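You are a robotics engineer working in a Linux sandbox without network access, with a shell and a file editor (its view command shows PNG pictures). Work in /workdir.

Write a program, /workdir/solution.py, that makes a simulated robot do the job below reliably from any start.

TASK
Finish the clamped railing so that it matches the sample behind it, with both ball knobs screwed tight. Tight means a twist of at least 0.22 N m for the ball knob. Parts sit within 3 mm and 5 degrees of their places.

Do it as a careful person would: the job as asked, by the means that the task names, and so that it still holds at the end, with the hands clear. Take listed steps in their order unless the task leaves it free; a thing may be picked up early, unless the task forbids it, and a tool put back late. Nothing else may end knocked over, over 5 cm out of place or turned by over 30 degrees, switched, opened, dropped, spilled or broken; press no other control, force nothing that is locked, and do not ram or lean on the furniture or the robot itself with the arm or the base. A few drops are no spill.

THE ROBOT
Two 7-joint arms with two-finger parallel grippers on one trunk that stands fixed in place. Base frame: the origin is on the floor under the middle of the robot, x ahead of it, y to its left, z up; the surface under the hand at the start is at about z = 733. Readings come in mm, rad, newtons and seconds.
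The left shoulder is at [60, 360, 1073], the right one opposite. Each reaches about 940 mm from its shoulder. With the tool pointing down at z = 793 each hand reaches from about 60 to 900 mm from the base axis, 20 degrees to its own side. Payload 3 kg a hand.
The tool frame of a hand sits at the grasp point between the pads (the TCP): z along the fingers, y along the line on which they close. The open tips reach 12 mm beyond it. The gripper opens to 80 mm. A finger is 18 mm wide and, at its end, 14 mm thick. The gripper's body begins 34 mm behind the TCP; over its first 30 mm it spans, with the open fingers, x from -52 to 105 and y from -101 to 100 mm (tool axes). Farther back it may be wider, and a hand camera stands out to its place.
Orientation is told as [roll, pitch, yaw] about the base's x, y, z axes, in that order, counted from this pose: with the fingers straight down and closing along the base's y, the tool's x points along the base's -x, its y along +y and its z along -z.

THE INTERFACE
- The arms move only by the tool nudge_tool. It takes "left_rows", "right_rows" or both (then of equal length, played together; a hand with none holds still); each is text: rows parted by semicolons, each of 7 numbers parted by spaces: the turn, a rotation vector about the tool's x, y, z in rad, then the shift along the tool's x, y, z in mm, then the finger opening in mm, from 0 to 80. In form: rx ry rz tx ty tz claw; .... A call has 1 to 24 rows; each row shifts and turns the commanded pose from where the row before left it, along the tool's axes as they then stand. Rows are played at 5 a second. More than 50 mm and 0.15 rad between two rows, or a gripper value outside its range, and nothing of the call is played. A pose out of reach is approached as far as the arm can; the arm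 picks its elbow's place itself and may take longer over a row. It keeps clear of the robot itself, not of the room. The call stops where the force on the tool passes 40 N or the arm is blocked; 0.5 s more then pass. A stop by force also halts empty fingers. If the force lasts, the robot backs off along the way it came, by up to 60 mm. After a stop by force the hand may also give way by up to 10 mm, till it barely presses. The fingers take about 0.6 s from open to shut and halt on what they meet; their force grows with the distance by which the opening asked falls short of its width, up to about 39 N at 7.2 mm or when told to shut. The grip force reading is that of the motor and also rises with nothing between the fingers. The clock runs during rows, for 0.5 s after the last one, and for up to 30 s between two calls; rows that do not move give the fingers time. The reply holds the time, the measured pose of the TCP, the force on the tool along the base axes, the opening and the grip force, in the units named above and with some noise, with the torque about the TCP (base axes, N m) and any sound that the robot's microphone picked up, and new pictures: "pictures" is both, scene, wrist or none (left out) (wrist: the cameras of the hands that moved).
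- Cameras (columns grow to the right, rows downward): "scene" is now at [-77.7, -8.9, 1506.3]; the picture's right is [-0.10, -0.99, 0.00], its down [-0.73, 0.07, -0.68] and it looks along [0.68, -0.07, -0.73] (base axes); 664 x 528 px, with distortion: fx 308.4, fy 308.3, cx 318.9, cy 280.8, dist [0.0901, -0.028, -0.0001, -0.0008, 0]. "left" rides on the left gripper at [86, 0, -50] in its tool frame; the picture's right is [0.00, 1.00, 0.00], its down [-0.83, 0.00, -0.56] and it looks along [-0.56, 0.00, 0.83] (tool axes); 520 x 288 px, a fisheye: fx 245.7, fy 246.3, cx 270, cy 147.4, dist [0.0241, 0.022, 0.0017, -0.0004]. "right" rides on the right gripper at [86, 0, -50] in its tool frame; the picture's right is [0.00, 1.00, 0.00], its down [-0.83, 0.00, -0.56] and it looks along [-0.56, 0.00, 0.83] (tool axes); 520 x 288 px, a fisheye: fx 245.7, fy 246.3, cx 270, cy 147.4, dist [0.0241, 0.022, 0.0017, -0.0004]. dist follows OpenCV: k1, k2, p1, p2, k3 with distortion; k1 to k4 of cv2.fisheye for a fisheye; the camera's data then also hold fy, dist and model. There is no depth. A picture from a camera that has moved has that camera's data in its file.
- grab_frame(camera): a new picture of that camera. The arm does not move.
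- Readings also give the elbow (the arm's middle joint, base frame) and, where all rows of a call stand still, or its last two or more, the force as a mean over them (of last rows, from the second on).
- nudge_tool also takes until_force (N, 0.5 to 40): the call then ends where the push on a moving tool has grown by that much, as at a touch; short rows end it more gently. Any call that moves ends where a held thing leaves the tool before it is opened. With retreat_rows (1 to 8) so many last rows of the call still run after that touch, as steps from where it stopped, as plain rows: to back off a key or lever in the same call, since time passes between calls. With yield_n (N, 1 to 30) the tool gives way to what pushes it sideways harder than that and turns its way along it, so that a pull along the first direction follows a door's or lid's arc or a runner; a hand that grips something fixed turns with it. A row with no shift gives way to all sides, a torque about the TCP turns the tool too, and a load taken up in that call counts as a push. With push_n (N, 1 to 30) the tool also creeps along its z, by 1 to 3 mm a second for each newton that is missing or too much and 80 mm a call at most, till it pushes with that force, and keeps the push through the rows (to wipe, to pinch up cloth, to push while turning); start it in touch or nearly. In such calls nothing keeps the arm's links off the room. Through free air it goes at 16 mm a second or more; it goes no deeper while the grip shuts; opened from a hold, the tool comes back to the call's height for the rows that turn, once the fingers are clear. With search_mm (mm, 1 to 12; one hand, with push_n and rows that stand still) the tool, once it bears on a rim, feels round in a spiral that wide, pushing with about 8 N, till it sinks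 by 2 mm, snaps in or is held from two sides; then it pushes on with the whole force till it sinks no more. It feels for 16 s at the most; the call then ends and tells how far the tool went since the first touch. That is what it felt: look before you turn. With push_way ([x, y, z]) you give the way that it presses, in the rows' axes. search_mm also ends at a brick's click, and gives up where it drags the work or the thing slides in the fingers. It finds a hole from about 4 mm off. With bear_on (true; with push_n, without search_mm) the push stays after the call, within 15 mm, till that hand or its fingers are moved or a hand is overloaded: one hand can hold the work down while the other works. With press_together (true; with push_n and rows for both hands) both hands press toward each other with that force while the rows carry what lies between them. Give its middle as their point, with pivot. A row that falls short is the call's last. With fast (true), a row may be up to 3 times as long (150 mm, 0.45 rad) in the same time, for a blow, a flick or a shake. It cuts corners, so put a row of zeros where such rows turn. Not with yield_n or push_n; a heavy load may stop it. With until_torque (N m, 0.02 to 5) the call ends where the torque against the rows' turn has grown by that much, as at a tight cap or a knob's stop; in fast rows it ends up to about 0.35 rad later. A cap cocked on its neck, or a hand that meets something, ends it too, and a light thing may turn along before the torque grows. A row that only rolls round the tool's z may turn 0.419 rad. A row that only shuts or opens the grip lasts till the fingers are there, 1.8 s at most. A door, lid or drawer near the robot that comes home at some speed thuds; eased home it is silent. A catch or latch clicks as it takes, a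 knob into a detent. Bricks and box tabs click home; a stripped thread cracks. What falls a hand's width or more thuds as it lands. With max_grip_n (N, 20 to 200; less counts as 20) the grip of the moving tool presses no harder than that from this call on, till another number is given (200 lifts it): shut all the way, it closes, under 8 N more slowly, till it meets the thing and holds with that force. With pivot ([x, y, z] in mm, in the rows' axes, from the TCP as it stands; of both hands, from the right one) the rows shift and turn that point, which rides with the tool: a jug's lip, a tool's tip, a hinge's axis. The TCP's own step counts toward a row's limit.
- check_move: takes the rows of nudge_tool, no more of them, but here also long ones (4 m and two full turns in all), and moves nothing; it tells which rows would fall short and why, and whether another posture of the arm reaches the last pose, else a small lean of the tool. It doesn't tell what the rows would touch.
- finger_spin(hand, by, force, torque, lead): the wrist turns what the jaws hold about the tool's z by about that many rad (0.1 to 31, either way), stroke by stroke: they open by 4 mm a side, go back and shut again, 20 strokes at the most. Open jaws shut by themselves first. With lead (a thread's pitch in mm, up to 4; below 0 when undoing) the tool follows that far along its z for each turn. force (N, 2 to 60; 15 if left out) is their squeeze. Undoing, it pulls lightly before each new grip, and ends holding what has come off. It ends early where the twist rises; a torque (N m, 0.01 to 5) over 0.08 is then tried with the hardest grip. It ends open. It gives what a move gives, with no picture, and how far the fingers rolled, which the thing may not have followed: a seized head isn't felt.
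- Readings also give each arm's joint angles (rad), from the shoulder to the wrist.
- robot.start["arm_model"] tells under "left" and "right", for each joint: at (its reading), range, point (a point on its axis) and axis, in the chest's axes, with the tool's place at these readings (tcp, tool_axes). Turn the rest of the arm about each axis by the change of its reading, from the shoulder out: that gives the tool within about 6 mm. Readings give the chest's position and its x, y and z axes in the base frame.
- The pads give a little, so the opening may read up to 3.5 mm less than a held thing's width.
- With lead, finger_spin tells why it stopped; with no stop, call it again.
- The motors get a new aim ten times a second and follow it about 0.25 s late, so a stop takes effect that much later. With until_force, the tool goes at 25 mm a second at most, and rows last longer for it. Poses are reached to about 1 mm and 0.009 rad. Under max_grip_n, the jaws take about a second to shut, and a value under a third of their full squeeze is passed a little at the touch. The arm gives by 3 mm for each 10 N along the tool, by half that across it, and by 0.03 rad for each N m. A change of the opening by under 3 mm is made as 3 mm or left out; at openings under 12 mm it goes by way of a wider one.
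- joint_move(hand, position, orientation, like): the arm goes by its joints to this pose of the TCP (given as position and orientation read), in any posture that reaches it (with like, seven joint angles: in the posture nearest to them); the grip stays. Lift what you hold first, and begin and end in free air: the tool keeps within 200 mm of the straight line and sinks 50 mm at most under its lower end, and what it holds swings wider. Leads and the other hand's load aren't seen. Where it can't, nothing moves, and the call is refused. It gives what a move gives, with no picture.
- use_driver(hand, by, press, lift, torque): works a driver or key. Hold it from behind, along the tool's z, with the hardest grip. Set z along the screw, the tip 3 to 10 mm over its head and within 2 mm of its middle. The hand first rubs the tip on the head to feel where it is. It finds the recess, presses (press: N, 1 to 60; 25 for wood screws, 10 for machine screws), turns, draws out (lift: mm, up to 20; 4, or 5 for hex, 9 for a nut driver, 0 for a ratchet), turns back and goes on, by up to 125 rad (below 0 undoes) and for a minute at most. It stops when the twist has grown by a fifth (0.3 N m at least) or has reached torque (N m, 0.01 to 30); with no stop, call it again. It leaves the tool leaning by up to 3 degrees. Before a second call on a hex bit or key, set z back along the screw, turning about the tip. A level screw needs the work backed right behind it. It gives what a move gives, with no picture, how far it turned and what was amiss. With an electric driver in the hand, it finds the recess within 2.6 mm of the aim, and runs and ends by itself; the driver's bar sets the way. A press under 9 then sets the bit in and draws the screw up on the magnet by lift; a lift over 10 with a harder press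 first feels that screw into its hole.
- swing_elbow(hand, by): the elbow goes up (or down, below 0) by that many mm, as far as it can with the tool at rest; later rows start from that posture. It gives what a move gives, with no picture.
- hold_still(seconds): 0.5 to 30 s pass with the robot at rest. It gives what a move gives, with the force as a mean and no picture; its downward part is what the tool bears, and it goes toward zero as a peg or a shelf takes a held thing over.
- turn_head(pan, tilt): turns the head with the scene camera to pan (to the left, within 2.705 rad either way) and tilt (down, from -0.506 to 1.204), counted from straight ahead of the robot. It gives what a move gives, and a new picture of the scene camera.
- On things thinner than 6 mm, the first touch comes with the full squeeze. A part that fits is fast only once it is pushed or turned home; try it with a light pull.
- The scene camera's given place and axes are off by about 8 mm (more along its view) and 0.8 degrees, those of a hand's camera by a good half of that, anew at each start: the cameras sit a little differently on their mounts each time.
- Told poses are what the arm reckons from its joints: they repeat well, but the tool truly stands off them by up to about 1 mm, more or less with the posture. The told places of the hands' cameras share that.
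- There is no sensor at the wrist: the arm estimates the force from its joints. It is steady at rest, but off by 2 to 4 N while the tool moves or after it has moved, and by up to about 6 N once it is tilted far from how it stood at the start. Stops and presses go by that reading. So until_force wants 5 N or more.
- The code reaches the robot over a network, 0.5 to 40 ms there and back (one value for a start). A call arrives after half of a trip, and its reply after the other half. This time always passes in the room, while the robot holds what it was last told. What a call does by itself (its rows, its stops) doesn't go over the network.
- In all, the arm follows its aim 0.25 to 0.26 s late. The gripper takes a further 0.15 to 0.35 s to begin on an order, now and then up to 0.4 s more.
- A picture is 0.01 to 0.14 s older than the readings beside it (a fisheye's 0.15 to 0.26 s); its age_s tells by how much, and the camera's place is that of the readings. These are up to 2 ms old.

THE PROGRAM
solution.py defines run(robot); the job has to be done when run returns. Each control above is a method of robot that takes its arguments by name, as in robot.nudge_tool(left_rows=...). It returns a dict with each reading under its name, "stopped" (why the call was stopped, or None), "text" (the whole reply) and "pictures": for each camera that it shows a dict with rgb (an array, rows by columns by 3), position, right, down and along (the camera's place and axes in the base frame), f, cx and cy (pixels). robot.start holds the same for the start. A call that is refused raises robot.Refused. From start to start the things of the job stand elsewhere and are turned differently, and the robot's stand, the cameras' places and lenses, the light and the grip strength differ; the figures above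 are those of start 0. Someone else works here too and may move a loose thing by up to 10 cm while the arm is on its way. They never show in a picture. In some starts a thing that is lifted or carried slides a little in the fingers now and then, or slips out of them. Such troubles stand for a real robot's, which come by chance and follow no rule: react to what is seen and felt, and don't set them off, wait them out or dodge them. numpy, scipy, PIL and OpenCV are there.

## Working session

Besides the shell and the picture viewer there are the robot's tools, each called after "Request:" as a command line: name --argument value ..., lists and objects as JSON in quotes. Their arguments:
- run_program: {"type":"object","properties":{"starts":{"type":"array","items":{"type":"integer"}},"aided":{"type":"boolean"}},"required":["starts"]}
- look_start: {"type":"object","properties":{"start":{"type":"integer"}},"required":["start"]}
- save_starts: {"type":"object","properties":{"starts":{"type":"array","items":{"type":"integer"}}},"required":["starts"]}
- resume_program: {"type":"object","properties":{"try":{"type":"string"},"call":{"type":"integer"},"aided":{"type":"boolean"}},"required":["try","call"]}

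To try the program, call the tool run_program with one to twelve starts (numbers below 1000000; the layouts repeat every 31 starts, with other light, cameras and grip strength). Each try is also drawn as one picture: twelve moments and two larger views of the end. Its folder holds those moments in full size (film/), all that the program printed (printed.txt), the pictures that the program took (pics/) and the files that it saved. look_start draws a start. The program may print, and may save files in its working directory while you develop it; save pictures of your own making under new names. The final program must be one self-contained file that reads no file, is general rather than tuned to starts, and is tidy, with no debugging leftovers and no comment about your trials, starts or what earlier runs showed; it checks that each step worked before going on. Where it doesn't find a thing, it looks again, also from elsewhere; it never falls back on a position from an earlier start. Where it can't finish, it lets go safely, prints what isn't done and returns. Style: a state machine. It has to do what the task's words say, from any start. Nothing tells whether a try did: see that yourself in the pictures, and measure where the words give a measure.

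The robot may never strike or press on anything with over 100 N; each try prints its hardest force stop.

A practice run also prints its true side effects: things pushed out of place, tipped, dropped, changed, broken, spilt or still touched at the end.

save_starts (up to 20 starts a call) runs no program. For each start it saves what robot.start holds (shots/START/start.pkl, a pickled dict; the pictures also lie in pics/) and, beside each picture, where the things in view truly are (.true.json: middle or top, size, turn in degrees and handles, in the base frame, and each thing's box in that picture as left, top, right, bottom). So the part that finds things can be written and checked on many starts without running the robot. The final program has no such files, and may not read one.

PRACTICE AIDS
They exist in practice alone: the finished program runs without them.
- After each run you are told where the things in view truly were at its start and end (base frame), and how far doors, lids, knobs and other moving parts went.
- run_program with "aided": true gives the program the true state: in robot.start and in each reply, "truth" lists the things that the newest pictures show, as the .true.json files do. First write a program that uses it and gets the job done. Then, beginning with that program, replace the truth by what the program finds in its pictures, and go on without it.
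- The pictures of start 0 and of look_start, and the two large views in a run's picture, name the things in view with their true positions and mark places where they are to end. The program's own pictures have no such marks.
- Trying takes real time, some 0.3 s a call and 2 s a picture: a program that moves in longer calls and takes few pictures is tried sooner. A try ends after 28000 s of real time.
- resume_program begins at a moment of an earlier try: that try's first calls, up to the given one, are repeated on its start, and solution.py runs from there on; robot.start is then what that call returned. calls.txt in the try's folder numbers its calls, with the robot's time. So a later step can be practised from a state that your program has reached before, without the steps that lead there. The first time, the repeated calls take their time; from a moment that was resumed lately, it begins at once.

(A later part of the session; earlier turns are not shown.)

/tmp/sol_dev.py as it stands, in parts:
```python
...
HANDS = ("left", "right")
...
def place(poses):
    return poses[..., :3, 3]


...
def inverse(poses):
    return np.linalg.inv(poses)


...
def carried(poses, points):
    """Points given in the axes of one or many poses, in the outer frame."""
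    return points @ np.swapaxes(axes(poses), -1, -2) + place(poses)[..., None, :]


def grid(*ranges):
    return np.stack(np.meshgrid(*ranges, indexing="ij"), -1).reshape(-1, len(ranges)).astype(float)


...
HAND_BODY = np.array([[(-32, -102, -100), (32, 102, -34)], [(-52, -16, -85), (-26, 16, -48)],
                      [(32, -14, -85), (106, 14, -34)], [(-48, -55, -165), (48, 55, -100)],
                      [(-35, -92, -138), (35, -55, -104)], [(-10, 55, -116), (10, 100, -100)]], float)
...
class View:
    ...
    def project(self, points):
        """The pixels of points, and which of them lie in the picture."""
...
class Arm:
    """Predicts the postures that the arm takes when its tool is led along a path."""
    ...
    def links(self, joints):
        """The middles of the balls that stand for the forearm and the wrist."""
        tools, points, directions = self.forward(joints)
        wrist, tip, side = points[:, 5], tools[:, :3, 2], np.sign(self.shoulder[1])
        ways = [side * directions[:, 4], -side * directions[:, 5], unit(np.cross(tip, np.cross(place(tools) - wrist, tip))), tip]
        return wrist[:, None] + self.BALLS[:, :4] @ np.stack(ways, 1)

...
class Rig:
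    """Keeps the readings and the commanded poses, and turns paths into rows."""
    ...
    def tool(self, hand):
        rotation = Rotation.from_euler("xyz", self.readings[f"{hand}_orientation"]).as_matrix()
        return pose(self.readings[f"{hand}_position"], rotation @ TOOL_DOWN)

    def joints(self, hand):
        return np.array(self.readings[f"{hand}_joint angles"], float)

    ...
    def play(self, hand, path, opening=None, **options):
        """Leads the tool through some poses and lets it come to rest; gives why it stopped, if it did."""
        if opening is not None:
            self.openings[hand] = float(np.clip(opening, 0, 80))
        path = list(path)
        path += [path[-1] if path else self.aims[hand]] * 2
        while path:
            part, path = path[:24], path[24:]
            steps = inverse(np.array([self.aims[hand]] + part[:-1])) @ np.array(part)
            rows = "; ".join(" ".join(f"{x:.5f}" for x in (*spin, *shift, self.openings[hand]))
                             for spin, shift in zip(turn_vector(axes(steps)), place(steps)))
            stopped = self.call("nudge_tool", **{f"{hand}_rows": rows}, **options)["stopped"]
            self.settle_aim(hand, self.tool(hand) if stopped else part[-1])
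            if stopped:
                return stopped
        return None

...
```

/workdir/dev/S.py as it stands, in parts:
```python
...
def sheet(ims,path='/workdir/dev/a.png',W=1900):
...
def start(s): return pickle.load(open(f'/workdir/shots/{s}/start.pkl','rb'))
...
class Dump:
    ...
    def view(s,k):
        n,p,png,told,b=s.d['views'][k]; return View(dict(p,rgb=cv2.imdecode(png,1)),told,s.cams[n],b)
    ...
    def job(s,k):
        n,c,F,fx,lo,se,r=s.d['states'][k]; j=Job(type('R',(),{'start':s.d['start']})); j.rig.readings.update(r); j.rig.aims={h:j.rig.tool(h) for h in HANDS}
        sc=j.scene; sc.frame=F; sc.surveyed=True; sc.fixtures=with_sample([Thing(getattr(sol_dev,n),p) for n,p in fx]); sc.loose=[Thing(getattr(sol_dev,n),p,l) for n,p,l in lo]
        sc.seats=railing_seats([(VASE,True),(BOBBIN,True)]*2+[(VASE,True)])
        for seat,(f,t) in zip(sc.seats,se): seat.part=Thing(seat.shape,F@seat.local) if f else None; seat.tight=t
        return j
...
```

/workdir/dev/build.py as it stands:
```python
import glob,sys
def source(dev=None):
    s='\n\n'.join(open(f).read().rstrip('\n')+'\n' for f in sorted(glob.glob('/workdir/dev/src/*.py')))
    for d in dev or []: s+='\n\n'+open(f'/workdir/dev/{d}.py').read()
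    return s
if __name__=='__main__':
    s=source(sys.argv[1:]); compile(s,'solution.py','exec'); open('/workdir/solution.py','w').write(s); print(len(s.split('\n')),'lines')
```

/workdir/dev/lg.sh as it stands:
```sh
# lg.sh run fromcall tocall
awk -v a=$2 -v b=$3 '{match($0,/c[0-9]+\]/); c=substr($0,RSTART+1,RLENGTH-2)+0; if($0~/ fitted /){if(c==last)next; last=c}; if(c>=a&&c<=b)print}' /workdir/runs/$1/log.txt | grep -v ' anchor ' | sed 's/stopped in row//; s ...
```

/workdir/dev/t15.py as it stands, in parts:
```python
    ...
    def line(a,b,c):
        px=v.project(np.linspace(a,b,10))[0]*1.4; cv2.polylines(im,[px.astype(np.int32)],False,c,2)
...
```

Request:
run_program --starts '[25,27,1,8,30,24,28,13,16,19,20,12]' --aided true

```text
start 25: the program ran to its end; ended at 797 s after 324 calls; force stops 0; side effects: none; picture: runs/026_start25/film.png
truly, at the start (base frame, mm): brown vase baluster middle [728.0, 306.0, 749.0], turned -48.0 degrees; teal bobbin baluster middle [760.0, -410.0, 828.0], turned -90.0 degrees; brown vase baluster middle [613.0, 11.0, 749.0], turned 174.0 degrees; teal bobbin baluster middle [830.0, -410.0, 828.0], turned -90.0 degrees; brown vase baluster middle [855.0, -22.0, 749.0], turned -12.0 degrees; top rail middle [699.0, -35.0, 746.0], turned -95.0 degrees; ball knob middle [577.0, -239.0, 757.0], turned -112.0 degrees; ball knob middle [632.0, -490.0, 757.0], turned -128.0 degrees
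truly, at the end (base frame, mm): brown vase baluster middle [789.0, 11.0, 844.0], turned -170.0 degrees; teal bobbin baluster middle [790.0, -44.0, 844.0], turned 8.0 degrees; brown vase baluster middle [790.0, -212.0, 844.0], turned 38.0 degrees; teal bobbin baluster middle [790.0, -156.0, 844.0], turned -35.0 degrees; brown vase baluster middle [860.0, -24.0, 749.0], turned -12.0 degrees; top rail middle [530.0, 60.0, 746.0], turned -105.0 degrees; ball knob middle [576.0, -239.0, 757.0], turned -111.0 degrees; ball knob middle [632.0, -490.0, 757.0], turned -128.0 degrees
Setback: the right hand did not get there: stopped in row 11 (right hand): the held thing left the tool; the commanded pose is now the measured one.
Setback: the right hand did not get there: stopped in row 13 (right hand): the held thing left the tool; the commanded pose is now the measured one.
Not done: a brown baluster is not in its place; a top rail is not in its place; a ball knob is not in its place; a ball knob is not in its place.

start 27: the program ran to its end; ended at 704 s after 258 calls; force stops 0; side effects: none; picture: runs/026_start27/film.png
truly, at the start (base frame, mm): brown vase baluster middle [668.0, 274.0, 749.0], turned 92.0 degrees; teal bobbin baluster middle [710.0, -310.0, 828.0], turned -90.0 degrees; brown vase baluster middle [508.0, 210.0, 749.0], turned 125.0 degrees; teal bobbin baluster middle [780.0, -310.0, 828.0], turned -90.0 degrees; brown vase baluster middle [811.0, 18.0, 749.0], turned 9.0 degrees; top rail middle [586.0, 30.0, 746.0], turned -88.0 degrees; ball knob middle [616.0, -264.0, 757.0], turned -95.0 degrees; ball knob middle [601.0, -362.0, 757.0], turned -142.0 degrees
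truly, at the end (base frame, mm): brown vase baluster middle [740.0, 112.0, 844.0], turned -176.0 degrees; teal bobbin baluster middle [740.0, 56.0, 844.0], turned -46.0 degrees; brown vase baluster middle [740.0, -112.0, 844.0], turned 45.0 degrees; teal bobbin baluster middle [740.0, -56.0, 844.0], turned -47.0 degrees; brown vase baluster middle [803.0, 43.0, 749.0], turned 22.0 degrees; top rail middle [586.0, 30.0, 746.0], turned -88.0 degrees; ball knob middle [616.0, -264.0, 757.0], turned -95.0 degrees; ball knob middle [601.0, -362.0, 757.0], turned -142.0 degrees
Not done: a brown baluster is not in its place; a top rail is not in its place; a ball knob is not in its place; a ball knob is not in its place.

start 1: the program ran to its end; ended at 1248 s after 383 calls; force stops 0; side effects: none; picture: runs/026_start1/film.png
truly, at the start (base frame, mm): brown vase baluster middle [828.0, 330.0, 749.0], turned -107.0 degrees; teal bobbin baluster middle [660.0, -310.0, 828.0], turned -90.0 degrees; brown vase baluster middle [519.0, 285.0, 749.0], turned -155.0 degrees; teal bobbin baluster middle [730.0, -310.0, 828.0], turned -90.0 degrees; brown vase baluster middle [799.0, -90.0, 749.0], turned -19.0 degrees; top rail middle [561.0, -32.0, 746.0], turned -73.0 degrees; ball knob middle [517.0, -275.0, 757.0], turned -87.0 degrees; ball knob middle [484.0, -357.0, 757.0], turned -65.0 degrees
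truly, at the end (base frame, mm): brown vase baluster middle [690.0, -1.0, 844.0], turned 73.0 degrees; teal bobbin baluster middle [690.0, -57.0, 844.0], turned -51.0 degrees; brown vase baluster middle [690.0, 112.0, 844.0], turned 84.0 degrees; teal bobbin baluster middle [690.0, 56.0, 844.0], turned -56.0 degrees; brown vase baluster middle [690.0, -112.0, 844.0], turned 152.0 degrees; top rail middle [690.0, -1.0, 932.0], turned -90.0 degrees; ball knob middle [690.0, 178.0, 969.0], turned -66.0 degrees; ball knob middle [690.0, -178.0, 969.0], turned -63.0 degrees
Setback: the brown baluster did not stay where it was laid.
The railing is finished and both ball knobs are tight.

start 8: the program ran to its end; ended at 1176 s after 342 calls; force stops 0; side effects: none; picture: runs/026_start8/film.png
truly, at the start (base frame, mm): brown vase baluster middle [641.0, 12.0, 749.0], turned 92.0 degrees; teal bobbin baluster middle [710.0, -560.0, 828.0], turned -90.0 degrees; brown vase baluster middle [849.0, -32.0, 749.0], turned 63.0 degrees; teal bobbin baluster middle [780.0, -560.0, 828.0], turned -90.0 degrees; brown vase baluster middle [843.0, -255.0, 749.0], turned 8.0 degrees; top rail middle [595.0, -256.0, 746.0], turned -108.0 degrees; ball knob middle [557.0, -508.0, 757.0], turned -108.0 degrees; ball knob middle [588.0, -599.0, 757.0], turned -131.0 degrees
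truly, at the end (base frame, mm): brown vase baluster middle [740.0, -362.0, 844.0], turned -55.0 degrees; teal bobbin baluster middle [740.0, -193.0, 844.0], turned -26.0 degrees; brown vase baluster middle [740.0, -250.0, 844.0], turned -155.0 degrees; teal bobbin baluster middle [740.0, -306.0, 844.0], turned -33.0 degrees; brown vase baluster middle [740.0, -138.0, 844.0], turned -155.0 degrees; top rail middle [741.0, -249.0, 932.0], turned -90.0 degrees; ball knob middle [740.0, -72.0, 969.0], turned -74.0 degrees; ball knob middle [740.0, -428.0, 969.0], turned -116.0 degrees
The railing is finished and both ball knobs are tight.

start 30: the program ran to its end; ended at 974 s after 283 calls; force stops 0; side effects: none; picture: runs/026_start30/film.png
truly, at the start (base frame, mm): brown vase baluster middle [565.0, 369.0, 749.0], turned -37.0 degrees; teal bobbin baluster middle [660.0, -360.0, 828.0], turned -90.0 degrees; brown vase baluster middle [834.0, 298.0, 749.0], turned -151.0 degrees; teal bobbin baluster middle [730.0, -360.0, 828.0], turned -90.0 degrees; brown vase baluster middle [615.0, 5.0, 759.0], turned -163.0 degrees; top rail middle [553.0, -19.0, 746.0], turned -85.0 degrees; ball knob middle [559.0, -345.0, 757.0], turned -51.0 degrees; ball knob middle [455.0, -405.0, 757.0], turned 20.0 degrees
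truly, at the end (base frame, mm): brown vase baluster middle [690.0, 62.0, 844.0], turned 46.0 degrees; teal bobbin baluster middle [690.0, 6.0, 844.0], turned -50.0 degrees; brown vase baluster middle [690.0, -50.0, 844.0], turned 52.0 degrees; teal bobbin baluster middle [690.0, -107.0, 844.0], turned -48.0 degrees; brown vase baluster middle [690.0, -162.0, 844.0], turned -38.0 degrees; top rail middle [690.0, -50.0, 932.0], turned -90.0 degrees; ball knob middle [690.0, -228.0, 969.0], turned -45.0 degrees; ball knob middle [690.0, 128.0, 969.0], turned 69.0 degrees
The railing is finished and both ball knobs are tight.

start 24: the program ran to its end; ended at 1110 s after 358 calls; force stops 0; side effects: none; picture: runs/026_start24/film.png
truly, at the start (base frame, mm): brown vase baluster middle [799.0, -102.0, 749.0], turned 102.0 degrees; teal bobbin baluster middle [710.0, -660.0, 828.0], turned -90.0 degrees; brown vase baluster middle [570.0, -9.0, 749.0], turned -46.0 degrees; teal bobbin baluster middle [780.0, -660.0, 828.0], turned -90.0 degrees; brown vase baluster middle [805.0, -265.0, 749.0], turned -175.0 degrees; top rail middle [625.0, -326.0, 746.0], turned 79.0 degrees; ball knob middle [549.0, -609.0, 757.0], turned -93.0 degrees; ball knob middle [623.0, -746.0, 757.0], turned 24.0 degrees
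truly, at the end (base frame, mm): brown vase baluster middle [740.0, -238.0, 844.0], turned -177.0 degrees; teal bobbin baluster middle [740.0, -406.0, 844.0], turned -103.0 degrees; brown vase baluster middle [740.0, -350.0, 844.0], turned -141.0 degrees; teal bobbin baluster middle [740.0, -294.0, 844.0], turned -26.0 degrees; brown vase baluster middle [740.0, -462.0, 844.0], turned 94.0 degrees; top rail middle [740.0, -350.0, 932.0], turned -90.0 degrees; ball knob middle [740.0, -172.0, 969.0], turned -54.0 degrees; ball knob middle [740.0, -528.0, 969.0], turned 40.0 degrees
Setback: the brown baluster did not come up: stopped in row 4 (right hand): the held thing left the tool; the commanded pose is now the measured one.
The railing is finished and both ball knobs are tight.

start 28: the program ran to its end; ended at 1638 s after 663 calls; force stops 0; side effects: none; picture: runs/026_start28/film.png
truly, at the start (base frame, mm): brown vase baluster middle [614.0, 404.0, 749.0], turned 63.0 degrees; teal bobbin baluster middle [660.0, -310.0, 828.0], turned -90.0 degrees; brown vase baluster middle [839.0, 292.0, 749.0], turned -4.0 degrees; teal bobbin baluster middle [730.0, -310.0, 828.0], turned -90.0 degrees; brown vase baluster middle [640.0, 4.0, 749.0], turned -180.0 degrees; top rail middle [566.0, 61.0, 746.0], turned -90.0 degrees; ball knob middle [572.0, -275.0, 757.0], turned -82.0 degrees; ball knob middle [488.0, -270.0, 757.0], turned -106.0 degrees
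truly, at the end (base frame, mm): brown vase baluster middle [690.0, 112.0, 844.0], turned 131.0 degrees; teal bobbin baluster middle [732.0, -22.0, 773.0], turned 84.0 degrees; brown vase baluster middle [690.0, -112.0, 844.0], turned 33.0 degrees; teal bobbin baluster middle [690.0, -57.0, 844.0], turned -54.0 degrees; brown vase baluster middle [690.0, 0.0, 844.0], turned 12.0 degrees; top rail middle [566.0, 61.0, 746.0], turned -90.0 degrees; ball knob middle [572.0, -275.0, 757.0], turned -82.0 degrees; ball knob middle [488.0, -270.0, 757.0], turned -106.0 degrees
Setback: the brown baluster, or a thing beside it, is no longer where it was.
Setback: the brown baluster, or a thing beside it, is no longer where it was.
Setback: the brown baluster, or a thing beside it, is no longer where it was.
Setback: the brown baluster, or a thing beside it, is no longer where it was.
Setback: the brown baluster, or a thing beside it, is no longer where it was.
Setback: the brown baluster, or a thing beside it, is no longer where it was.
Setback: the brown baluster, or a thing beside it, is no longer where it was.
Setback: the brown baluster did not come up: stopped in row 4 (right hand): the held thing left the tool; the commanded pose is now the measured one.
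Setback: the right hand did not get there: stopped in row 11 (right hand): the held thing left the tool; the commanded pose is now the measured one.
Not done: a teal baluster is not in its place; a top rail is not in its place; a ball knob is not in its place; a ball knob is not in its place.

start 13: the program ran to its end; ended at 1918 s after 535 calls; force stops 0; side effects: none; picture: runs/026_start13/film.png
truly, at the start (base frame, mm): brown vase baluster middle [645.0, -76.0, 749.0], turned 176.0 degrees; teal bobbin baluster middle [660.0, -360.0, 828.0], turned -90.0 degrees; brown vase baluster middle [586.0, 5.0, 760.0], turned 117.0 degrees; teal bobbin baluster middle [730.0, -360.0, 828.0], turned -90.0 degrees; brown vase baluster middle [829.0, 71.0, 749.0], turned -76.0 degrees; top rail middle [532.0, -81.0, 746.0], turned -90.0 degrees; ball knob middle [602.0, -305.0, 757.0], turned -113.0 degrees; ball knob middle [681.0, -458.0, 757.0], turned -68.0 degrees
truly, at the end (base frame, mm): brown vase baluster middle [690.0, -51.0, 844.0], turned -75.0 degrees; teal bobbin baluster middle [690.0, -106.0, 844.0], turned -44.0 degrees; brown vase baluster middle [690.0, -162.0, 844.0], turned 158.0 degrees; teal bobbin baluster middle [690.0, 6.0, 844.0], turned -53.0 degrees; brown vase baluster middle [690.0, 62.0, 844.0], turned -7.0 degrees; top rail middle [689.0, -51.0, 932.0], turned -90.0 degrees; ball knob middle [690.0, -228.0, 969.0], turned -113.0 degrees; ball knob middle [690.0, 128.0, 969.0], turned -21.0 degrees
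Setback: the brown baluster did not stay where it was laid.
Setback: the ball knob does not come tight.
Setback: the ball knob, or a thing beside it, is no longer where it was.
The railing is finished and both ball knobs are tight.

start 16: the program ran to its end; ended at 1169 s after 383 calls; force stops 0; side effects: none; picture: runs/026_start16/film.png
truly, at the start (base frame, mm): brown vase baluster middle [740.0, 79.0, 749.0], turned 177.0 degrees; teal bobbin baluster middle [760.0, -310.0, 828.0], turned -90.0 degrees; brown vase baluster middle [915.0, 368.0, 749.0], turned -125.0 degrees; teal bobbin baluster middle [830.0, -310.0, 828.0], turned -90.0 degrees; brown vase baluster middle [699.0, 247.0, 749.0], turned -73.0 degrees; top rail middle [675.0, 0.0, 746.0], turned -90.0 degrees; ball knob middle [590.0, -185.0, 757.0], turned -124.0 degrees; ball knob middle [569.0, -352.0, 757.0], turned -73.0 degrees
truly, at the end (base frame, mm): brown vase baluster middle [790.0, -112.0, 844.0], turned -46.0 degrees; teal bobbin baluster middle [790.0, 56.0, 844.0], turned -87.0 degrees; brown vase baluster middle [790.0, 0.0, 844.0], turned 92.0 degrees; teal bobbin baluster middle [790.0, -56.0, 844.0], turned -54.0 degrees; brown vase baluster middle [790.0, 112.0, 844.0], turned 141.0 degrees; top rail middle [791.0, 0.0, 932.0], turned 90.0 degrees; ball knob middle [790.0, -178.0, 969.0], turned -140.0 degrees; ball knob middle [790.0, 178.0, 969.0], turned -40.0 degrees
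Setback: the ball knob, or a thing beside it, is no longer where it was.
The railing is finished and both ball knobs are tight.

start 19: the program ran to its end; ended at 1265 s after 372 calls; force stops 0; side effects: none; picture: runs/026_start19/film.png
truly, at the start (base frame, mm): brown vase baluster middle [596.0, 156.0, 749.0], turned -90.0 degrees; teal bobbin baluster middle [660.0, -510.0, 828.0], turned -90.0 degrees; brown vase baluster middle [754.0, 170.0, 749.0], turned -112.0 degrees; teal bobbin baluster middle [730.0, -510.0, 828.0], turned -90.0 degrees; brown vase baluster middle [796.0, 26.0, 749.0], turned -127.0 degrees; top rail middle [511.0, -123.0, 746.0], turned 65.0 degrees; ball knob middle [552.0, -367.0, 757.0], turned -6.0 degrees; ball knob middle [506.0, -434.0, 757.0], turned -146.0 degrees
truly, at the end (base frame, mm): brown vase baluster middle [690.0, -89.0, 844.0], turned -88.0 degrees; teal bobbin baluster middle [690.0, -144.0, 844.0], turned -26.0 degrees; brown vase baluster middle [690.0, -201.0, 844.0], turned 96.0 degrees; teal bobbin baluster middle [690.0, -256.0, 844.0], turned -34.0 degrees; brown vase baluster middle [690.0, -313.0, 844.0], turned -57.0 degrees; top rail middle [691.0, -199.0, 932.0], turned 90.0 degrees; ball knob middle [690.0, -22.0, 969.0], turned 14.0 degrees; ball knob middle [690.0, -378.0, 969.0], turned -143.0 degrees
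The railing is finished and both ball knobs are tight.

start 20: the program ran to its end; ended at 1281 s after 348 calls; force stops 0; side effects: none; picture: runs/026_start20/film.png
truly, at the start (base frame, mm): brown vase baluster middle [811.0, -13.0, 749.0], turned -168.0 degrees; teal bobbin baluster middle [710.0, -460.0, 828.0], turned -90.0 degrees; brown vase baluster middle [727.0, 109.0, 749.0], turned 95.0 degrees; teal bobbin baluster middle [780.0, -460.0, 828.0], turned -90.0 degrees; brown vase baluster middle [734.0, 255.0, 749.0], turned -78.0 degrees; top rail middle [613.0, -137.0, 746.0], turned -101.0 degrees; ball knob middle [505.0, -327.0, 757.0], turned -77.0 degrees; ball knob middle [584.0, -427.0, 757.0], turned -71.0 degrees
truly, at the end (base frame, mm): brown vase baluster middle [739.0, -262.0, 844.0], turned 116.0 degrees; teal bobbin baluster middle [740.0, -94.0, 844.0], turned -35.0 degrees; brown vase baluster middle [741.0, -38.0, 844.0], turned 115.0 degrees; teal bobbin baluster middle [740.0, -206.0, 844.0], turned -36.0 degrees; brown vase baluster middle [740.0, -149.0, 844.0], turned 102.0 degrees; top rail middle [740.0, -149.0, 932.0], turned -90.0 degrees; ball knob middle [740.0, -328.0, 969.0], turned -78.0 degrees; ball knob middle [740.0, 28.0, 969.0], turned -52.0 degrees
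The railing is finished and both ball knobs are tight.

start 12: the program ran to its end; ended at 2941 s after 908 calls; force stops 0; side effects: none; picture: runs/026_start12/film.png
truly, at the start (base frame, mm): brown vase baluster middle [611.0, 202.0, 749.0], turned 49.0 degrees; teal bobbin baluster middle [710.0, -360.0, 828.0], turned -90.0 degrees; brown vase baluster middle [795.0, 56.0, 749.0], turned -172.0 degrees; teal bobbin baluster middle [780.0, -360.0, 828.0], turned -90.0 degrees; brown vase baluster middle [674.0, 318.0, 749.0], turned -69.0 degrees; top rail middle [634.0, -59.0, 746.0], turned -90.0 degrees; ball knob middle [571.0, -305.0, 757.0], turned -115.0 degrees; ball knob middle [713.0, -440.0, 757.0], turned -105.0 degrees
truly, at the end (base frame, mm): brown vase baluster middle [611.0, 202.0, 749.0], turned 49.0 degrees; teal bobbin baluster middle [710.0, -360.0, 828.0], turned -90.0 degrees; brown vase baluster middle [795.0, 56.0, 749.0], turned -172.0 degrees; teal bobbin baluster middle [780.0, -360.0, 828.0], turned -90.0 degrees; brown vase baluster middle [674.0, 318.0, 749.0], turned -69.0 degrees; top rail middle [572.0, -49.0, 746.0], turned -90.0 degrees; ball knob middle [571.0, -305.0, 757.0], turned -115.0 degrees; ball knob middle [713.0, -440.0, 757.0], turned -105.0 degrees
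Setback: the hand met something over the brown baluster.
Setback: the hand met something over the brown baluster.
Setback: the hand met something over the brown baluster.
Setback: the hand met something over the brown baluster.
Setback: the fingertips did not find the top of the brown baluster.
Setback: the hand met something over the brown baluster.
Setback: the hand met something over the brown baluster.
Setback: the hand met something over the brown baluster.
Setback: the hand met something over the brown baluster.
Setback: the hand met something over the brown baluster.
Setback: the hand met something over the brown baluster.
Setback: the hand met something over the brown baluster.
Setback: the hand met something over the brown baluster.
Setback: the hand met something over the brown baluster.
Setback: the hand met something over the brown baluster.
Setback: the hand met something over the brown baluster.
Setback: the hand met something over the brown baluster.
Setback: the hand met something over the brown baluster.
Setback: the hand met something over the brown baluster.
Setback: the hand met something over the brown baluster.
Setback: the hand met something over the brown baluster.
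Setback: the hand met something over the brown baluster.
Setback: the fingertips did not find the top of the brown baluster.
Setback: the hand met something over the brown baluster.
Setback: the hand met something over the brown baluster.
Setback: the hand met something over the brown baluster.
Setback: the hand met something over the brown baluster.
Setback: the hand met something over the brown baluster.
Setback: the fingertips did not find the top of the brown baluster.
Setback: the fingertips did not find the top of the brown baluster.
Not done: a brown baluster is not in its place; a brown baluster is not in its place; a brown baluster is not in its place; a teal baluster is not in its place; a teal baluster is not in its place; a top rail is not in its place; a ball knob is not in its place; a ball knob is not in its place.
```

```bash
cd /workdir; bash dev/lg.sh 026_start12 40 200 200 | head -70
```

```text
[81s c40] PICK top rail [634.2 -59.7 744.8] l(0,0,t-0)o70s2.3 
[113s c42] fit#1 refit RAIL [20] sup 1.00 n 124 err 2.5 moved [-1.1 -1.4 0. ] 2.3
[117s c44] fit#2 refit RAIL [20, 21] sup 1.00 n 176 err 1.8 moved [-0.1 0.2 -0.2] 0.5
[128s c50] fit#3 fitted RAIL [22] sup 1.00 n 12 err 1.5 moved [-0.4 0. 0.8] 1.0
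[128s c50] CARRY
[130s c51] LAY_DOWN top rail [632.7 -60.7 840.9] l(0,0,t0)o71s2.4 
[130s c52] fit#4 fitted RAIL [23] sup 0.96 n 25 err 1.5 moved [-0.6 -0. -1.4] 3.0
[134s c54] left {'until_force': 8} -> 9: FORCE [571.5 -50.5 748.7] F [ 0.8 1. -3. ] w 46.1 
[134s c54] lower -> -1.4
[140s c58] fit#5 refit RAIL [24] sup 1.00 n 115 err 2.5 moved [ 0.3 3.1 -0.1] 3.5
[140s c58] CHOOSE
[145s c60] cpu 59
[145s c60] SHOVE brown baluster [795.2 56.6 747.7] l(-31,-14,t-2)o0s0.5 SWING (array([ 7. , -47.5, 0. ]), array([ 7. , -47.5, 0. ]))
[182s c63] fit#6 refit VASE [26] sup 0.90 n 127 err 0.3 moved [-0.6 -2.6 -0.1] 2.8
[185s c64] left {'until_force': 15} -> 8: FORCE [806.2 25.6 818.1] F [-0.3 -0.2 0.9] w 0.0 
[185s c64] SETBACK the hand met something over the brown baluster
[185s c64] BACK_OFF
[194s c68] SURVEY
[233s c87] CHOOSE
[233s c88] cpu 55
[233s c88] SHOVE brown baluster [794.5 56.3 748.5] l(-31,-14,t-2)o0s0.1 SWING (array([ 7.3, -47.4, 0. ]), array([ 7.3, -47.4, 0. ]))
[278s c91] fit#7 refit VASE [35] sup 0.84 n 114 err 0.4 moved [-0.2 -1.5 -0.1] 1.5
[281s c92] left {'until_force': 15} -> 8: FORCE [805.6 26. 818.5] F [ 1.2 0.1 -0.4] w 0.0 
[281s c92] SETBACK the hand met something over the brown baluster
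[281s c92] BACK_OFF
[290s c96] SURVEY
[329s c116] CHOOSE
[329s c117] cpu 49
[329s c117] SHOVE brown baluster [794.3 56.2 748.3] l(-31,-14,t-2)o0s0.1 SWING (array([ 7.3, -47.4, 0. ]), array([ 7.3, -47.4, 0. ]))
[371s c120] fit#8 refit VASE [44] sup 0.91 n 130 err 0.4 moved [ 0.6 -2. -0.1] 2.3
[375s c121] left {'until_force': 15} -> 9: FORCE [806.3 26.1 817. ] F [ 0.8 1.7 -0.5] w 0.0 
[375s c121] SETBACK the hand met something over the brown baluster
[375s c121] BACK_OFF
[383s c125] SURVEY
[417s c143] CHOOSE
[417s c144] cpu 84
[417s c144] SHOVE brown baluster [794.9 56.7 748.7] l(-31,-14,t-2)o0s0.5 (array([ 7. , -47.5, 0. ]), array([ 7. , -47.5, 0. ]))
[465s c147] fit#9 refit VASE [53] sup 0.95 n 133 err 0.4 moved [-0.4 -2.2 -0.2] 2.3
[468s c148] left {'until_force': 15} -> 7: FORCE [805.6 26.6 824.4] F [ 5. -1.7 -0.2] w 0.0 
[468s c148] SETBACK the hand met something over the brown baluster
[468s c148] BACK_OFF
[477s c152] SURVEY
[512s c170] CHOOSE
[512s c171] cpu 55
[512s c171] SHOVE brown baluster [795.1 55.8 748.6] l(-31,-14,t-2)o0s0.1 SWING (array([ 7.1, -47.5, 0. ]), array([ 7.1, -47.5, 0. ]))
[556s c174] fit#10 refit VASE [62] sup 0.91 n 125 err 0.4 moved [-0.6 -1.5 -0.2] 1.7
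[560s c176] fit#11 refit VASE [62, 63] sup 0.89 n 208 err 0.3 moved [ 0.2 0.1 -0.5] 0.7
[561s c177] q [0.42, 1.11, 0.01, 1.05, -0.08, 0.76, 0.36] solve [0.45, 1.11, -0.03, 1.05, -0.04, 0.76, 0.34]
[562s c178] left {'until_force': 15} -> 2: FORCE [806. 24.9 810.5] F [-1.5 -1.2 -0.5] w 0.0 
[562s c178] glide [804.9 24.2 785. ] at [806. 24.9 810.5] F [-1.5 -1.2 -0.5]
[564s c179] left {'until_force': 8} -> 6: FORCE [805.7 25. 804.9] F [ 3.5 -1.3 -0.9] w 0.0 
[564s c179] glide [804.9 24.2 769. ] at [805.7 25. 804.9] F [ 3.5 -1.3 -0.9]
[564s c179] SETBACK the fingertips did not find the top of the brown baluster
[564s c179] BACK_OFF
[573s c183] SURVEY
```

```bash
cd /workdir; grep -v 'fit#' runs/019_start12/log.txt 2>/dev/null | head -20 | cut -c1-160; ls runs/026_start12/film
```

```text
[0s c0] STUDY
[82s c40]     cpu 24
[82s c40] CHOOSE
[82s c41] PICK top rail [634.3 -59.9 744.9] l(0,0,t-0)o70s2.3  
[124s c51] CARRY
[126s c52] LAY_DOWN top rail [634.  -59.1 839.9] l(0,0,t0)o71s2.4  
[130s c55]     lower -> -1.2
[136s c59] CHOOSE
[141s c61]     cpu 17
[141s c61] SHOVE brown baluster [795.3  56.5 748. ] r(-31,29,t1)o0s0.9  [ 13.2 -89.   -0. ]
[167s c65] SETBACK the brown baluster, or a thing beside it, is no longer where it was
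[167s c65] BACK_OFF
[174s c68] SURVEY
[206s c85] CHOOSE
[206s c86]     cpu 16
[206s c86] SHOVE brown baluster [795.1  56.1 748.7] r(-31,29,t1)o0s0.9  [ 13.6 -89.   -0. ]
[237s c90] SETBACK the brown baluster, or a thing beside it, is no longer where it was
[237s c90] BACK_OFF
[244s c93] SURVEY
[280s c111] CHOOSE
00_0s.png
01_128s.png
02_519s.png
03_863s.png
04_1149s.png
05_1717s.png
06_1900s.png
07_2185s.png
08_2380s.png
09_2556s.png
10_2841s.png
11_2941s.png
```

```bash
cd /workdir/dev; export OMP_NUM_THREADS=1 OPENBLAS_NUM_THREADS=1; grep -E 'SHOVE|FORCE|stopped| q \[' ../runs/026_start12/log.txt | sed 's/stopped in row//; s/the force on the tool.*got/FORCE/; s/; the commanded pose is now the measured one//; s/   */ /g; s/nudge_tool //' | cut -c1-130 | sed -n '12,200p' | awk 'NR%1==0' | head -40; cat > t55.py <<'E'
from S import *
D=Dump('026_start12'); st=D.d['states']
ks=[k for k,s in enumerate(st) if s[0]=='back_off']
for k in ks[:5]:
    j=D.job(k); r=j.rig; h='left'; tool=r.tool(h); q=r.joints(h); F=j.scene.frame
    print(k,st[k][1],place(tool),'x',tool[:3,0],'y',tool[:3,1],'z',tool[:3,2],q)
    tops=carried(F,np.array([[178,0,188],[178,17,150],[178,-17,150],[161,17,150],[161,-17,150],[178,0,174]]))
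    print('  post in tool axes',carried(inverse(tool),tops).round().tolist())
    L=r.arms[h].links(q[None])[0]
    print('  ball gaps',(np.linalg.norm(L[:,None]-tops,axis=-1).min(1)-Arm.BALLS[:,-1]).round())
E
python3 t55.py
```

```text
[562s c178] left {'until_force': 15} -> 2 (left hand): FORCE [806. 24.9 810.5] F [-1.5 -1.2 -0.5] w 0.0 
[564s c179] left {'until_force': 8} -> 6 (left hand): FORCE [805.7 25. 804.9] F [ 3.5 -1.3 -0.9] w 0.0 
[613s c204] SHOVE brown baluster [794.4 56.5 749. ] l(-31,-14,t-2)o0s-0.3 SWING (array([ 7. , -47.5, 0. ]), array([ 7. , -47.5, 0.
[661s c208] left {'until_force': 15} -> 9 (left hand): FORCE [805.1 25.9 817.7] F [ 1.1 0.6 -1. ] w 0.0 
[708s c233] SHOVE brown baluster [794. 56.1 748.7] l(-31,-14,t-2)o0s-0.7 SWING (array([ 7.2, -47.5, 0. ]), array([ 7.2, -47.5, 0. 
[756s c237] left {'until_force': 15} -> 8 (left hand): FORCE [805.1 26.4 821. ] F [ 0.6 1.1 -0.8] w 0.0 
[803s c262] SHOVE brown baluster [793.9 55.8 748.3] l(-31,-14,t-2)o0s-0.7 SWING (array([ 7.4, -47.4, 0. ]), array([ 7.4, -47.4, 0.
[846s c266] left {'until_force': 15} -> 8 (left hand): FORCE [805.1 26.3 821.1] F [ 0.6 0.2 -1.1] w 0.0 
[894s c290] SHOVE brown baluster [794.1 56. 748.5] l(-31,-14,t-2)o0s-0.7 SWING (array([ 7.3, -47.4, 0. ]), array([ 7.3, -47.4, 0. 
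[941s c294] left {'until_force': 15} -> 8 (left hand): FORCE [805.7 25.9 819.6] F [-0.2 -1.1 -0.3] w 0.0 
[990s c320] SHOVE brown baluster [794.4 56.4 748.7] l(-31,-14,t-2)o0s-0.3 SWING (array([ 7.2, -47.5, 0. ]), array([ 7.2, -47.5, 0.
[1037s c324] left {'until_force': 15} -> 7 (left hand): FORCE [805.2 26.4 825.2] F [ 3. -1. 0.7] w 0.0 
[1081s c348] SHOVE brown baluster [795.6 55.6 748.7] l(-31,-14,t-2)o0s-0.3 (array([ 7. , -47.5, 0. ]), array([ 7. , -47.5, 0. ]))
[1134s c352] left {'until_force': 15} -> 8 (left hand): FORCE [805.7 26.6 821.7] F [ 0.7 0.1 -1. ] w 0.0 
[1179s c376] SHOVE brown baluster [794.4 55.7 748.4] l(-31,-14,t-2)o0s-0.7 SWING (array([ 7.2, -47.5, 0. ]), array([ 7.2, -47.5, 0
[1226s c380] left {'until_force': 15} -> 8 (left hand): FORCE [806.2 26. 818.1] F [ 1.5 -0.3 0.3] w 0.0 
[1274s c405] SHOVE brown baluster [794. 56.2 748.6] l(-31,-14,t-2)o0s-0.7 SWING (array([ 7.2, -47.5, 0. ]), array([ 7.2, -47.5, 0.
[1326s c409] left {'until_force': 15} -> 8 (left hand): FORCE [805.3 26. 819. ] F [-0.1 -0.6 -0.3] w 0.0 
[1371s c432] SHOVE brown baluster [795. 55.9 748.5] l(-31,-14,t-2)o0s-0.7 SWING (array([ 7.3, -47.4, 0. ]), array([ 7.3, -47.4, 0.
[1417s c436] left {'until_force': 15} -> 9 (left hand): FORCE [805.6 25.6 815.4] F [ 0. -0.9 -0.7] w 0.0 
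[1460s c460] SHOVE brown baluster [794.4 56. 748.5] l(-31,-14,t-2)o0s-0.7 (array([ 7.3, -47.4, 0. ]), array([ 7.3, -47.4, 0. ]))
[1512s c464] left {'until_force': 15} -> 8 (left hand): FORCE [804.9 25.8 821.7] F [ 1.7 -0.6 -0.5] w 0.0 
[1556s c489] SHOVE brown baluster [794.2 56.1 748.6] l(-31,-14,t-2)o0s-0.7 SWING (array([ 7.3, -47.4, 0. ]), array([ 7.3, -47.4, 0
[1606s c493] left {'until_force': 15} -> 7 (left hand): FORCE [805.4 26.2 823.9] F [ 4.5 -1.7 -0.2] w 0.0 
[1655s c519] SHOVE brown baluster [794.1 55.6 748.8] l(-31,-14,t-2)o0s-0.7 SWING (array([ 7.2, -47.5, 0. ]), array([ 7.2, -47.5, 0
[1700s c523] left {'until_force': 15} -> 8 (left hand): FORCE [805.6 25.8 819.9] F [ 0.7 0.9 -1.2] w 0.0 
[1744s c547] SHOVE brown baluster [794.3 56.2 748.7] l(-31,-14,t-2)o0s-0.7 (array([ 7.3, -47.4, 0. ]), array([ 7.3, -47.4, 0. ]))
[1793s c551] left {'until_force': 15} -> 8 (left hand): FORCE [804.8 26.1 820.5] F [ 1.8 0.2 -2.1] w 0.0 
[1839s c574] SHOVE brown baluster [794.3 55.9 748.7] l(-31,-14,t-2)o0s-0.7 SWING (array([ 7.2, -47.4, 0. ]), array([ 7.2, -47.4, 0
[1884s c578] left {'until_force': 15} -> 9 (left hand): FORCE [805.9 25.5 815.2] F [ 0.4 -0.2 -1.7] w 0.0 
[1926s c600] SHOVE brown baluster [794. 56.2 748.7] l(-31,-14,t-2)o0s-0.7 (array([ 7.2, -47.5, 0. ]), array([ 7.2, -47.5, 0. ]))
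[1974s c604] left {'until_force': 15} -> 7 (left hand): FORCE [805. 27.4 824.2] F [ 4.5 -3.7 0.4] w 0.0 
[2024s c629] SHOVE brown baluster [794.3 56.5 748.6] l(-31,-14,t-2)o0s-0.3 SWING (array([ 7.1, -47.5, 0. ]), array([ 7.1, -47.5, 0
[2072s c633] left {'until_force': 15} -> 9 (left hand): FORCE [805.2 25.2 816.9] F [ 1.4 0.1 -1.2] w 0.0 
[2120s c658] SHOVE brown baluster [793.9 56. 749. ] l(-31,-14,t-2)o0s-0.7 SWING (array([ 7.2, -47.5, 0. ]), array([ 7.2, -47.5, 0.
[2168s c662] left {'until_force': 15} -> 9 (left hand): FORCE [805.5 26.5 819.1] F [ 0.3 -0.3 -1.7] w 0.0 
[2215s c686] SHOVE brown baluster [795. 55.9 748.5] l(-31,-14,t-2)o0s-0.8 SWING (array([ 7.3, -47.4, 0. ]), array([ 7.3, -47.4, 0.
[2266s c692] q [0.42, 1.1, 0.02, 1.05, -0.09, 0.76, 0.36] solve [0.44, 1.11, -0.02, 1.05, -0.04, 0.76, 0.34]
[2267s c693] left {'until_force': 15} -> 2 (left hand): FORCE [805.4 25.8 814. ] F [ 0.5 -1.1 -1.7] w 0.0 
[2269s c694] left {'until_force': 8} -> 8 (left hand): FORCE [805.1 25.3 808.1] F [ 4.4 -2.5 -1.4] w 0.0 
7 64 [806.2  25.6 818.1] x [-0.96  0.11 -0.24] y [ 0.12  0.99 -0.02] z [ 0.23 -0.05 -0.97] [ 0.42  1.1   0.01  1.06 -0.08  0.75  0.36]
  post in tool axes [[43.0, 90.0, -155.0], [68.0, 89.0, -122.0], [36.0, 93.0, -114.0], [67.0, 72.0, -121.0], [34.0, 76.0, -113.0], [46.0, 90.0, -141.0]]
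  ball gaps [374. 295. 228. 181. 161. 136. 100.  67.  35.  40.  87.  57.  41.]
11 92 [805.6  26.  818.5] x [-0.97  0.12 -0.23] y [ 0.12  0.99 -0.02] z [ 0.23 -0.04 -0.97] [ 0.43  1.1   0.01  1.06 -0.09  0.76  0.36]
  post in tool axes [[43.0, 91.0, -153.0], [69.0, 89.0, -120.0], [36.0, 93.0, -112.0], [67.0, 72.0, -119.0], [34.0, 76.0, -112.0], [47.0, 91.0, -140.0]]
  ball gaps [375. 296. 229. 183. 162. 137. 102.  69.  37.  42.  89.  59.  42.]
15 121 [806.3  26.1 817. ] x [-0.96  0.12 -0.24] y [ 0.12  0.99 -0.02] z [ 0.23 -0.05 -0.97] [ 0.43  1.1   0.    1.06 -0.08  0.75  0.36]
  post in tool axes [[43.0, 90.0, -155.0], [68.0, 88.0, -122.0], [36.0, 93.0, -115.0], [66.0, 71.0, -122.0], [34.0, 76.0, -114.0], [46.0, 90.0, -142.0]]
  ball gaps [374. 294. 228. 181. 161. 136. 100.  68.  35.  40.  87.  58.  41.]
19 148 [805.6  26.6 824.4] x [-0.96  0.11 -0.25] y [ 0.12  0.99 -0.03] z [ 0.25 -0.06 -0.97] [ 0.28  1.09  0.24  1.1  -0.36  0.74  0.48]
  post in tool axes [[41.0, 88.0, -150.0], [67.0, 87.0, -117.0], [34.0, 91.0, -109.0], [65.0, 70.0, -116.0], [32.0, 74.0, -108.0], [45.0, 88.0, -136.0]]
  ball gaps [374. 294. 227. 179. 156. 131.  94.  62.  30.  38.  89.  57.  42.]
23 179 [805.7  25.  804.9] x [-0.97  0.13 -0.22] y [ 0.13  0.99 -0.01] z [ 0.21 -0.04 -0.98] [ 0.42  1.14  0.01  1.01 -0.08  0.78  0.35]
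  post in tool axes [[44.0, 91.0, -166.0], [69.0, 89.0, -132.0], [36.0, 94.0, -125.0], [67.0, 72.0, -132.0], [34.0, 77.0, -124.0], [47.0, 91.0, -152.0]]
  ball gaps [366. 286. 220. 174. 155. 130.  96.  62.  31.  36.  82.  56.  39.]
```

View /workdir/runs/026_start12/film.png

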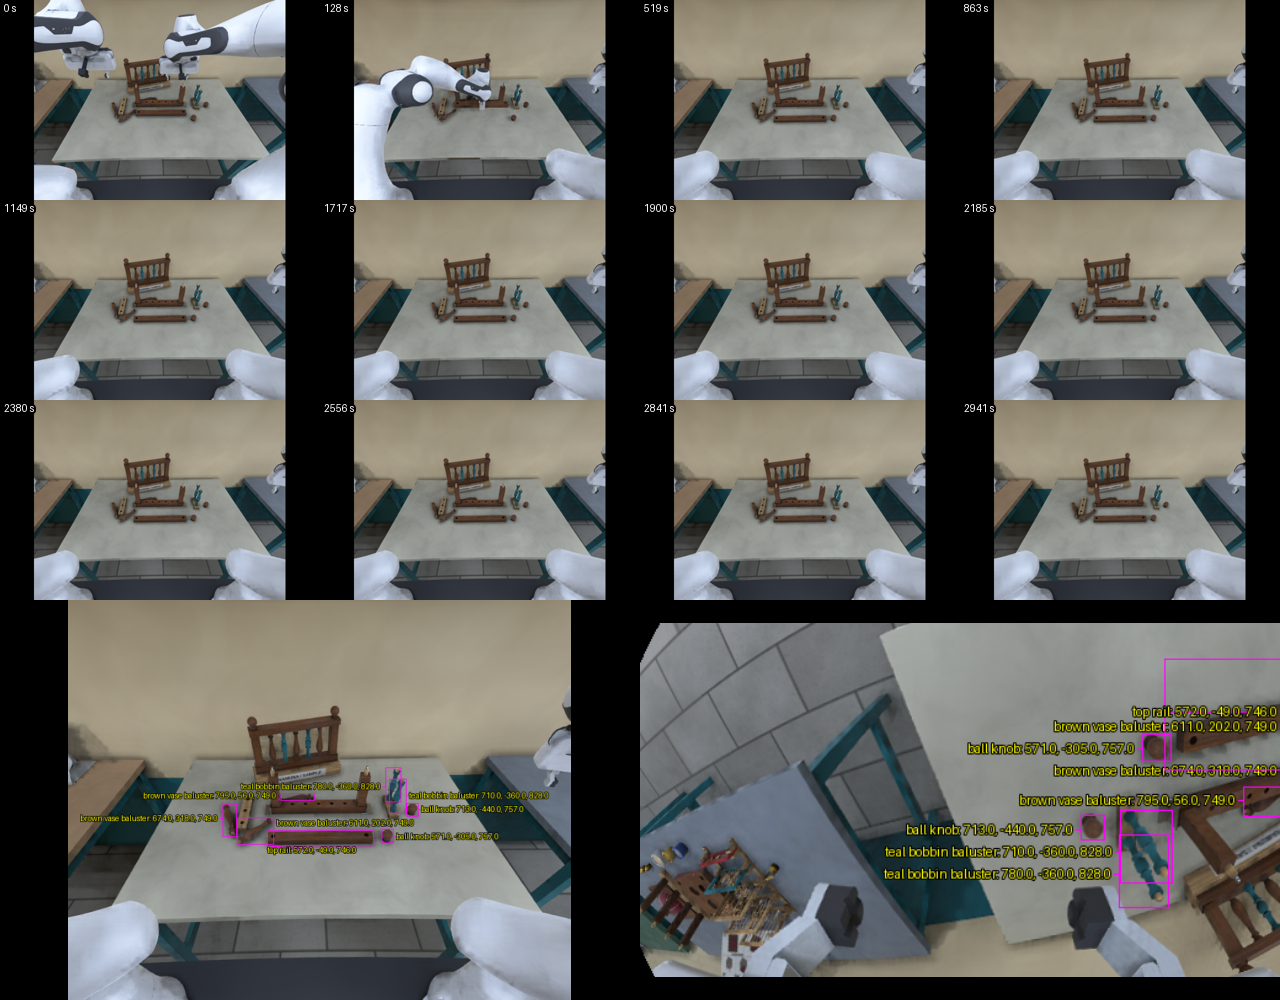

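```bash
cd /workdir/dev; export OMP_NUM_THREADS=1 OPENBLAS_NUM_THREADS=1; cat tail_hand.py | head -40; ls ../runs/017*; ls ../runs/017*/pics | head -40; python3 - <<'E'
from S import *
st=start(0)
for h in HANDS:
    m=st['arm_model'][h]; print(h,np.array(m['range']).round(2).tolist(),np.array(m['at']).round(2))
E
```

```text
import pickle
def run(robot):
    rig=Rig(robot); out={'start':robot.start,'views':[]}; T=Terrain([guard((350,-800,TABLE),(1150,800,TABLE+200)),guard((850,-800,TABLE),(1150,800,TABLE+330))])
    raw=rig.view
    def view(name,picture):
        v=raw(name,picture); out['views'].append(('v',name,picture,v.robot_boxes,{k:x for k,x in rig.readings.items() if k not in('pictures','text','arm_model')})); return v
    rig.view=view
    A=rig.arms
    rig.travel('left',A['left'].poses(np.array([550,200,1130,0,0,0.])),T)
    rig.travel('right',A['right'].poses(np.array([550,-200,1150,0,0,0.])),T,opening=30)
    print(rig.travel('left',A['left'].poses(np.array([550,170,1190,-.9,0,-np.pi/2])),T)); rig.look('left')
    for c in ([550,-150,1200,0,0,0],[550,-120,1200,0,0,np.pi/2],[550,-60,1230,np.pi/2-.1,0,0],[550,-60,1230,np.pi/2-.1,0,np.pi/2]):
        print(rig.travel('right',A['right'].poses(np.array(c,float)),T)); rig.look('left')
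    pickle.dump(out,open('views.pkl','wb'))
calls.txt
film
film.png
pics
printed.txt
solution.py
views.pkl
000_left.json
000_left.png
000_right.json
000_right.png
000_scene.json
000_scene.png
005_left.json
005_left.png
007_left.json
007_left.png
009_left.json
009_left.png
013_left.json
013_left.png
015_left.json
015_left.png
left [[-2.86, 2.86], [-1.73, 1.73], [-2.86, 2.86], [0.1, 3.04], [-2.86, 2.86], [-0.58, 3.12], [-3.65, 2.08]] [ 0.34 -0.14  0.09  2.14  0.01  1.14  0.43]
right [[-2.86, 2.86], [-1.73, 1.73], [-2.86, 2.86], [0.1, 3.04], [-2.86, 2.86], [-0.58, 3.12], [-3.65, 2.08]] [ 0.18 -0.21  0.12  2.15  0.02  1.2   0.28]
```

```bash
cd /workdir/dev; export OMP_NUM_THREADS=1 OPENBLAS_NUM_THREADS=1; cat > t56.py <<'E'
from S import *
ims=[]
for s in (0,5,9,14):
    st=start(s); rig=Rig(type('R',(),{'start':st})); v=rig.view('scene',st['pictures']['scene'])
    im=cv2.resize(np.asarray(st['pictures']['scene']['rgb'])[...,::-1].copy(),None,fx=4,fy=4,interpolation=cv2.INTER_CUBIC)
    for h in HANDS:
        a=im.copy(); tool=rig.tool(h)
        for k,(lo,hi) in enumerate(HAND_BODY):
            c=grid(*zip(lo,hi)); px=(v.project(carried(tool,c))[0]+.5)*4
            for i in range(8):
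                for b in (1,2,4):
                    if not i&b and k in(0,4,5): cv2.line(a,tuple(px[i].astype(int)),tuple(px[i|b].astype(int)),[(0,255,0),0,0,0,(0,0,255),(255,0,0)][k],1)
        c=(v.project(carried(tool,np.array([[0,0,-100.]])))[0][0]*4).astype(int)
        if s in (0,9): ims.append(a[max(c[1]-260,0):c[1]+240,max(c[0]-330,0):c[0]+330])
sheet(ims,W=1400)
E
python3 t56.py
```

```text
(no output)
```

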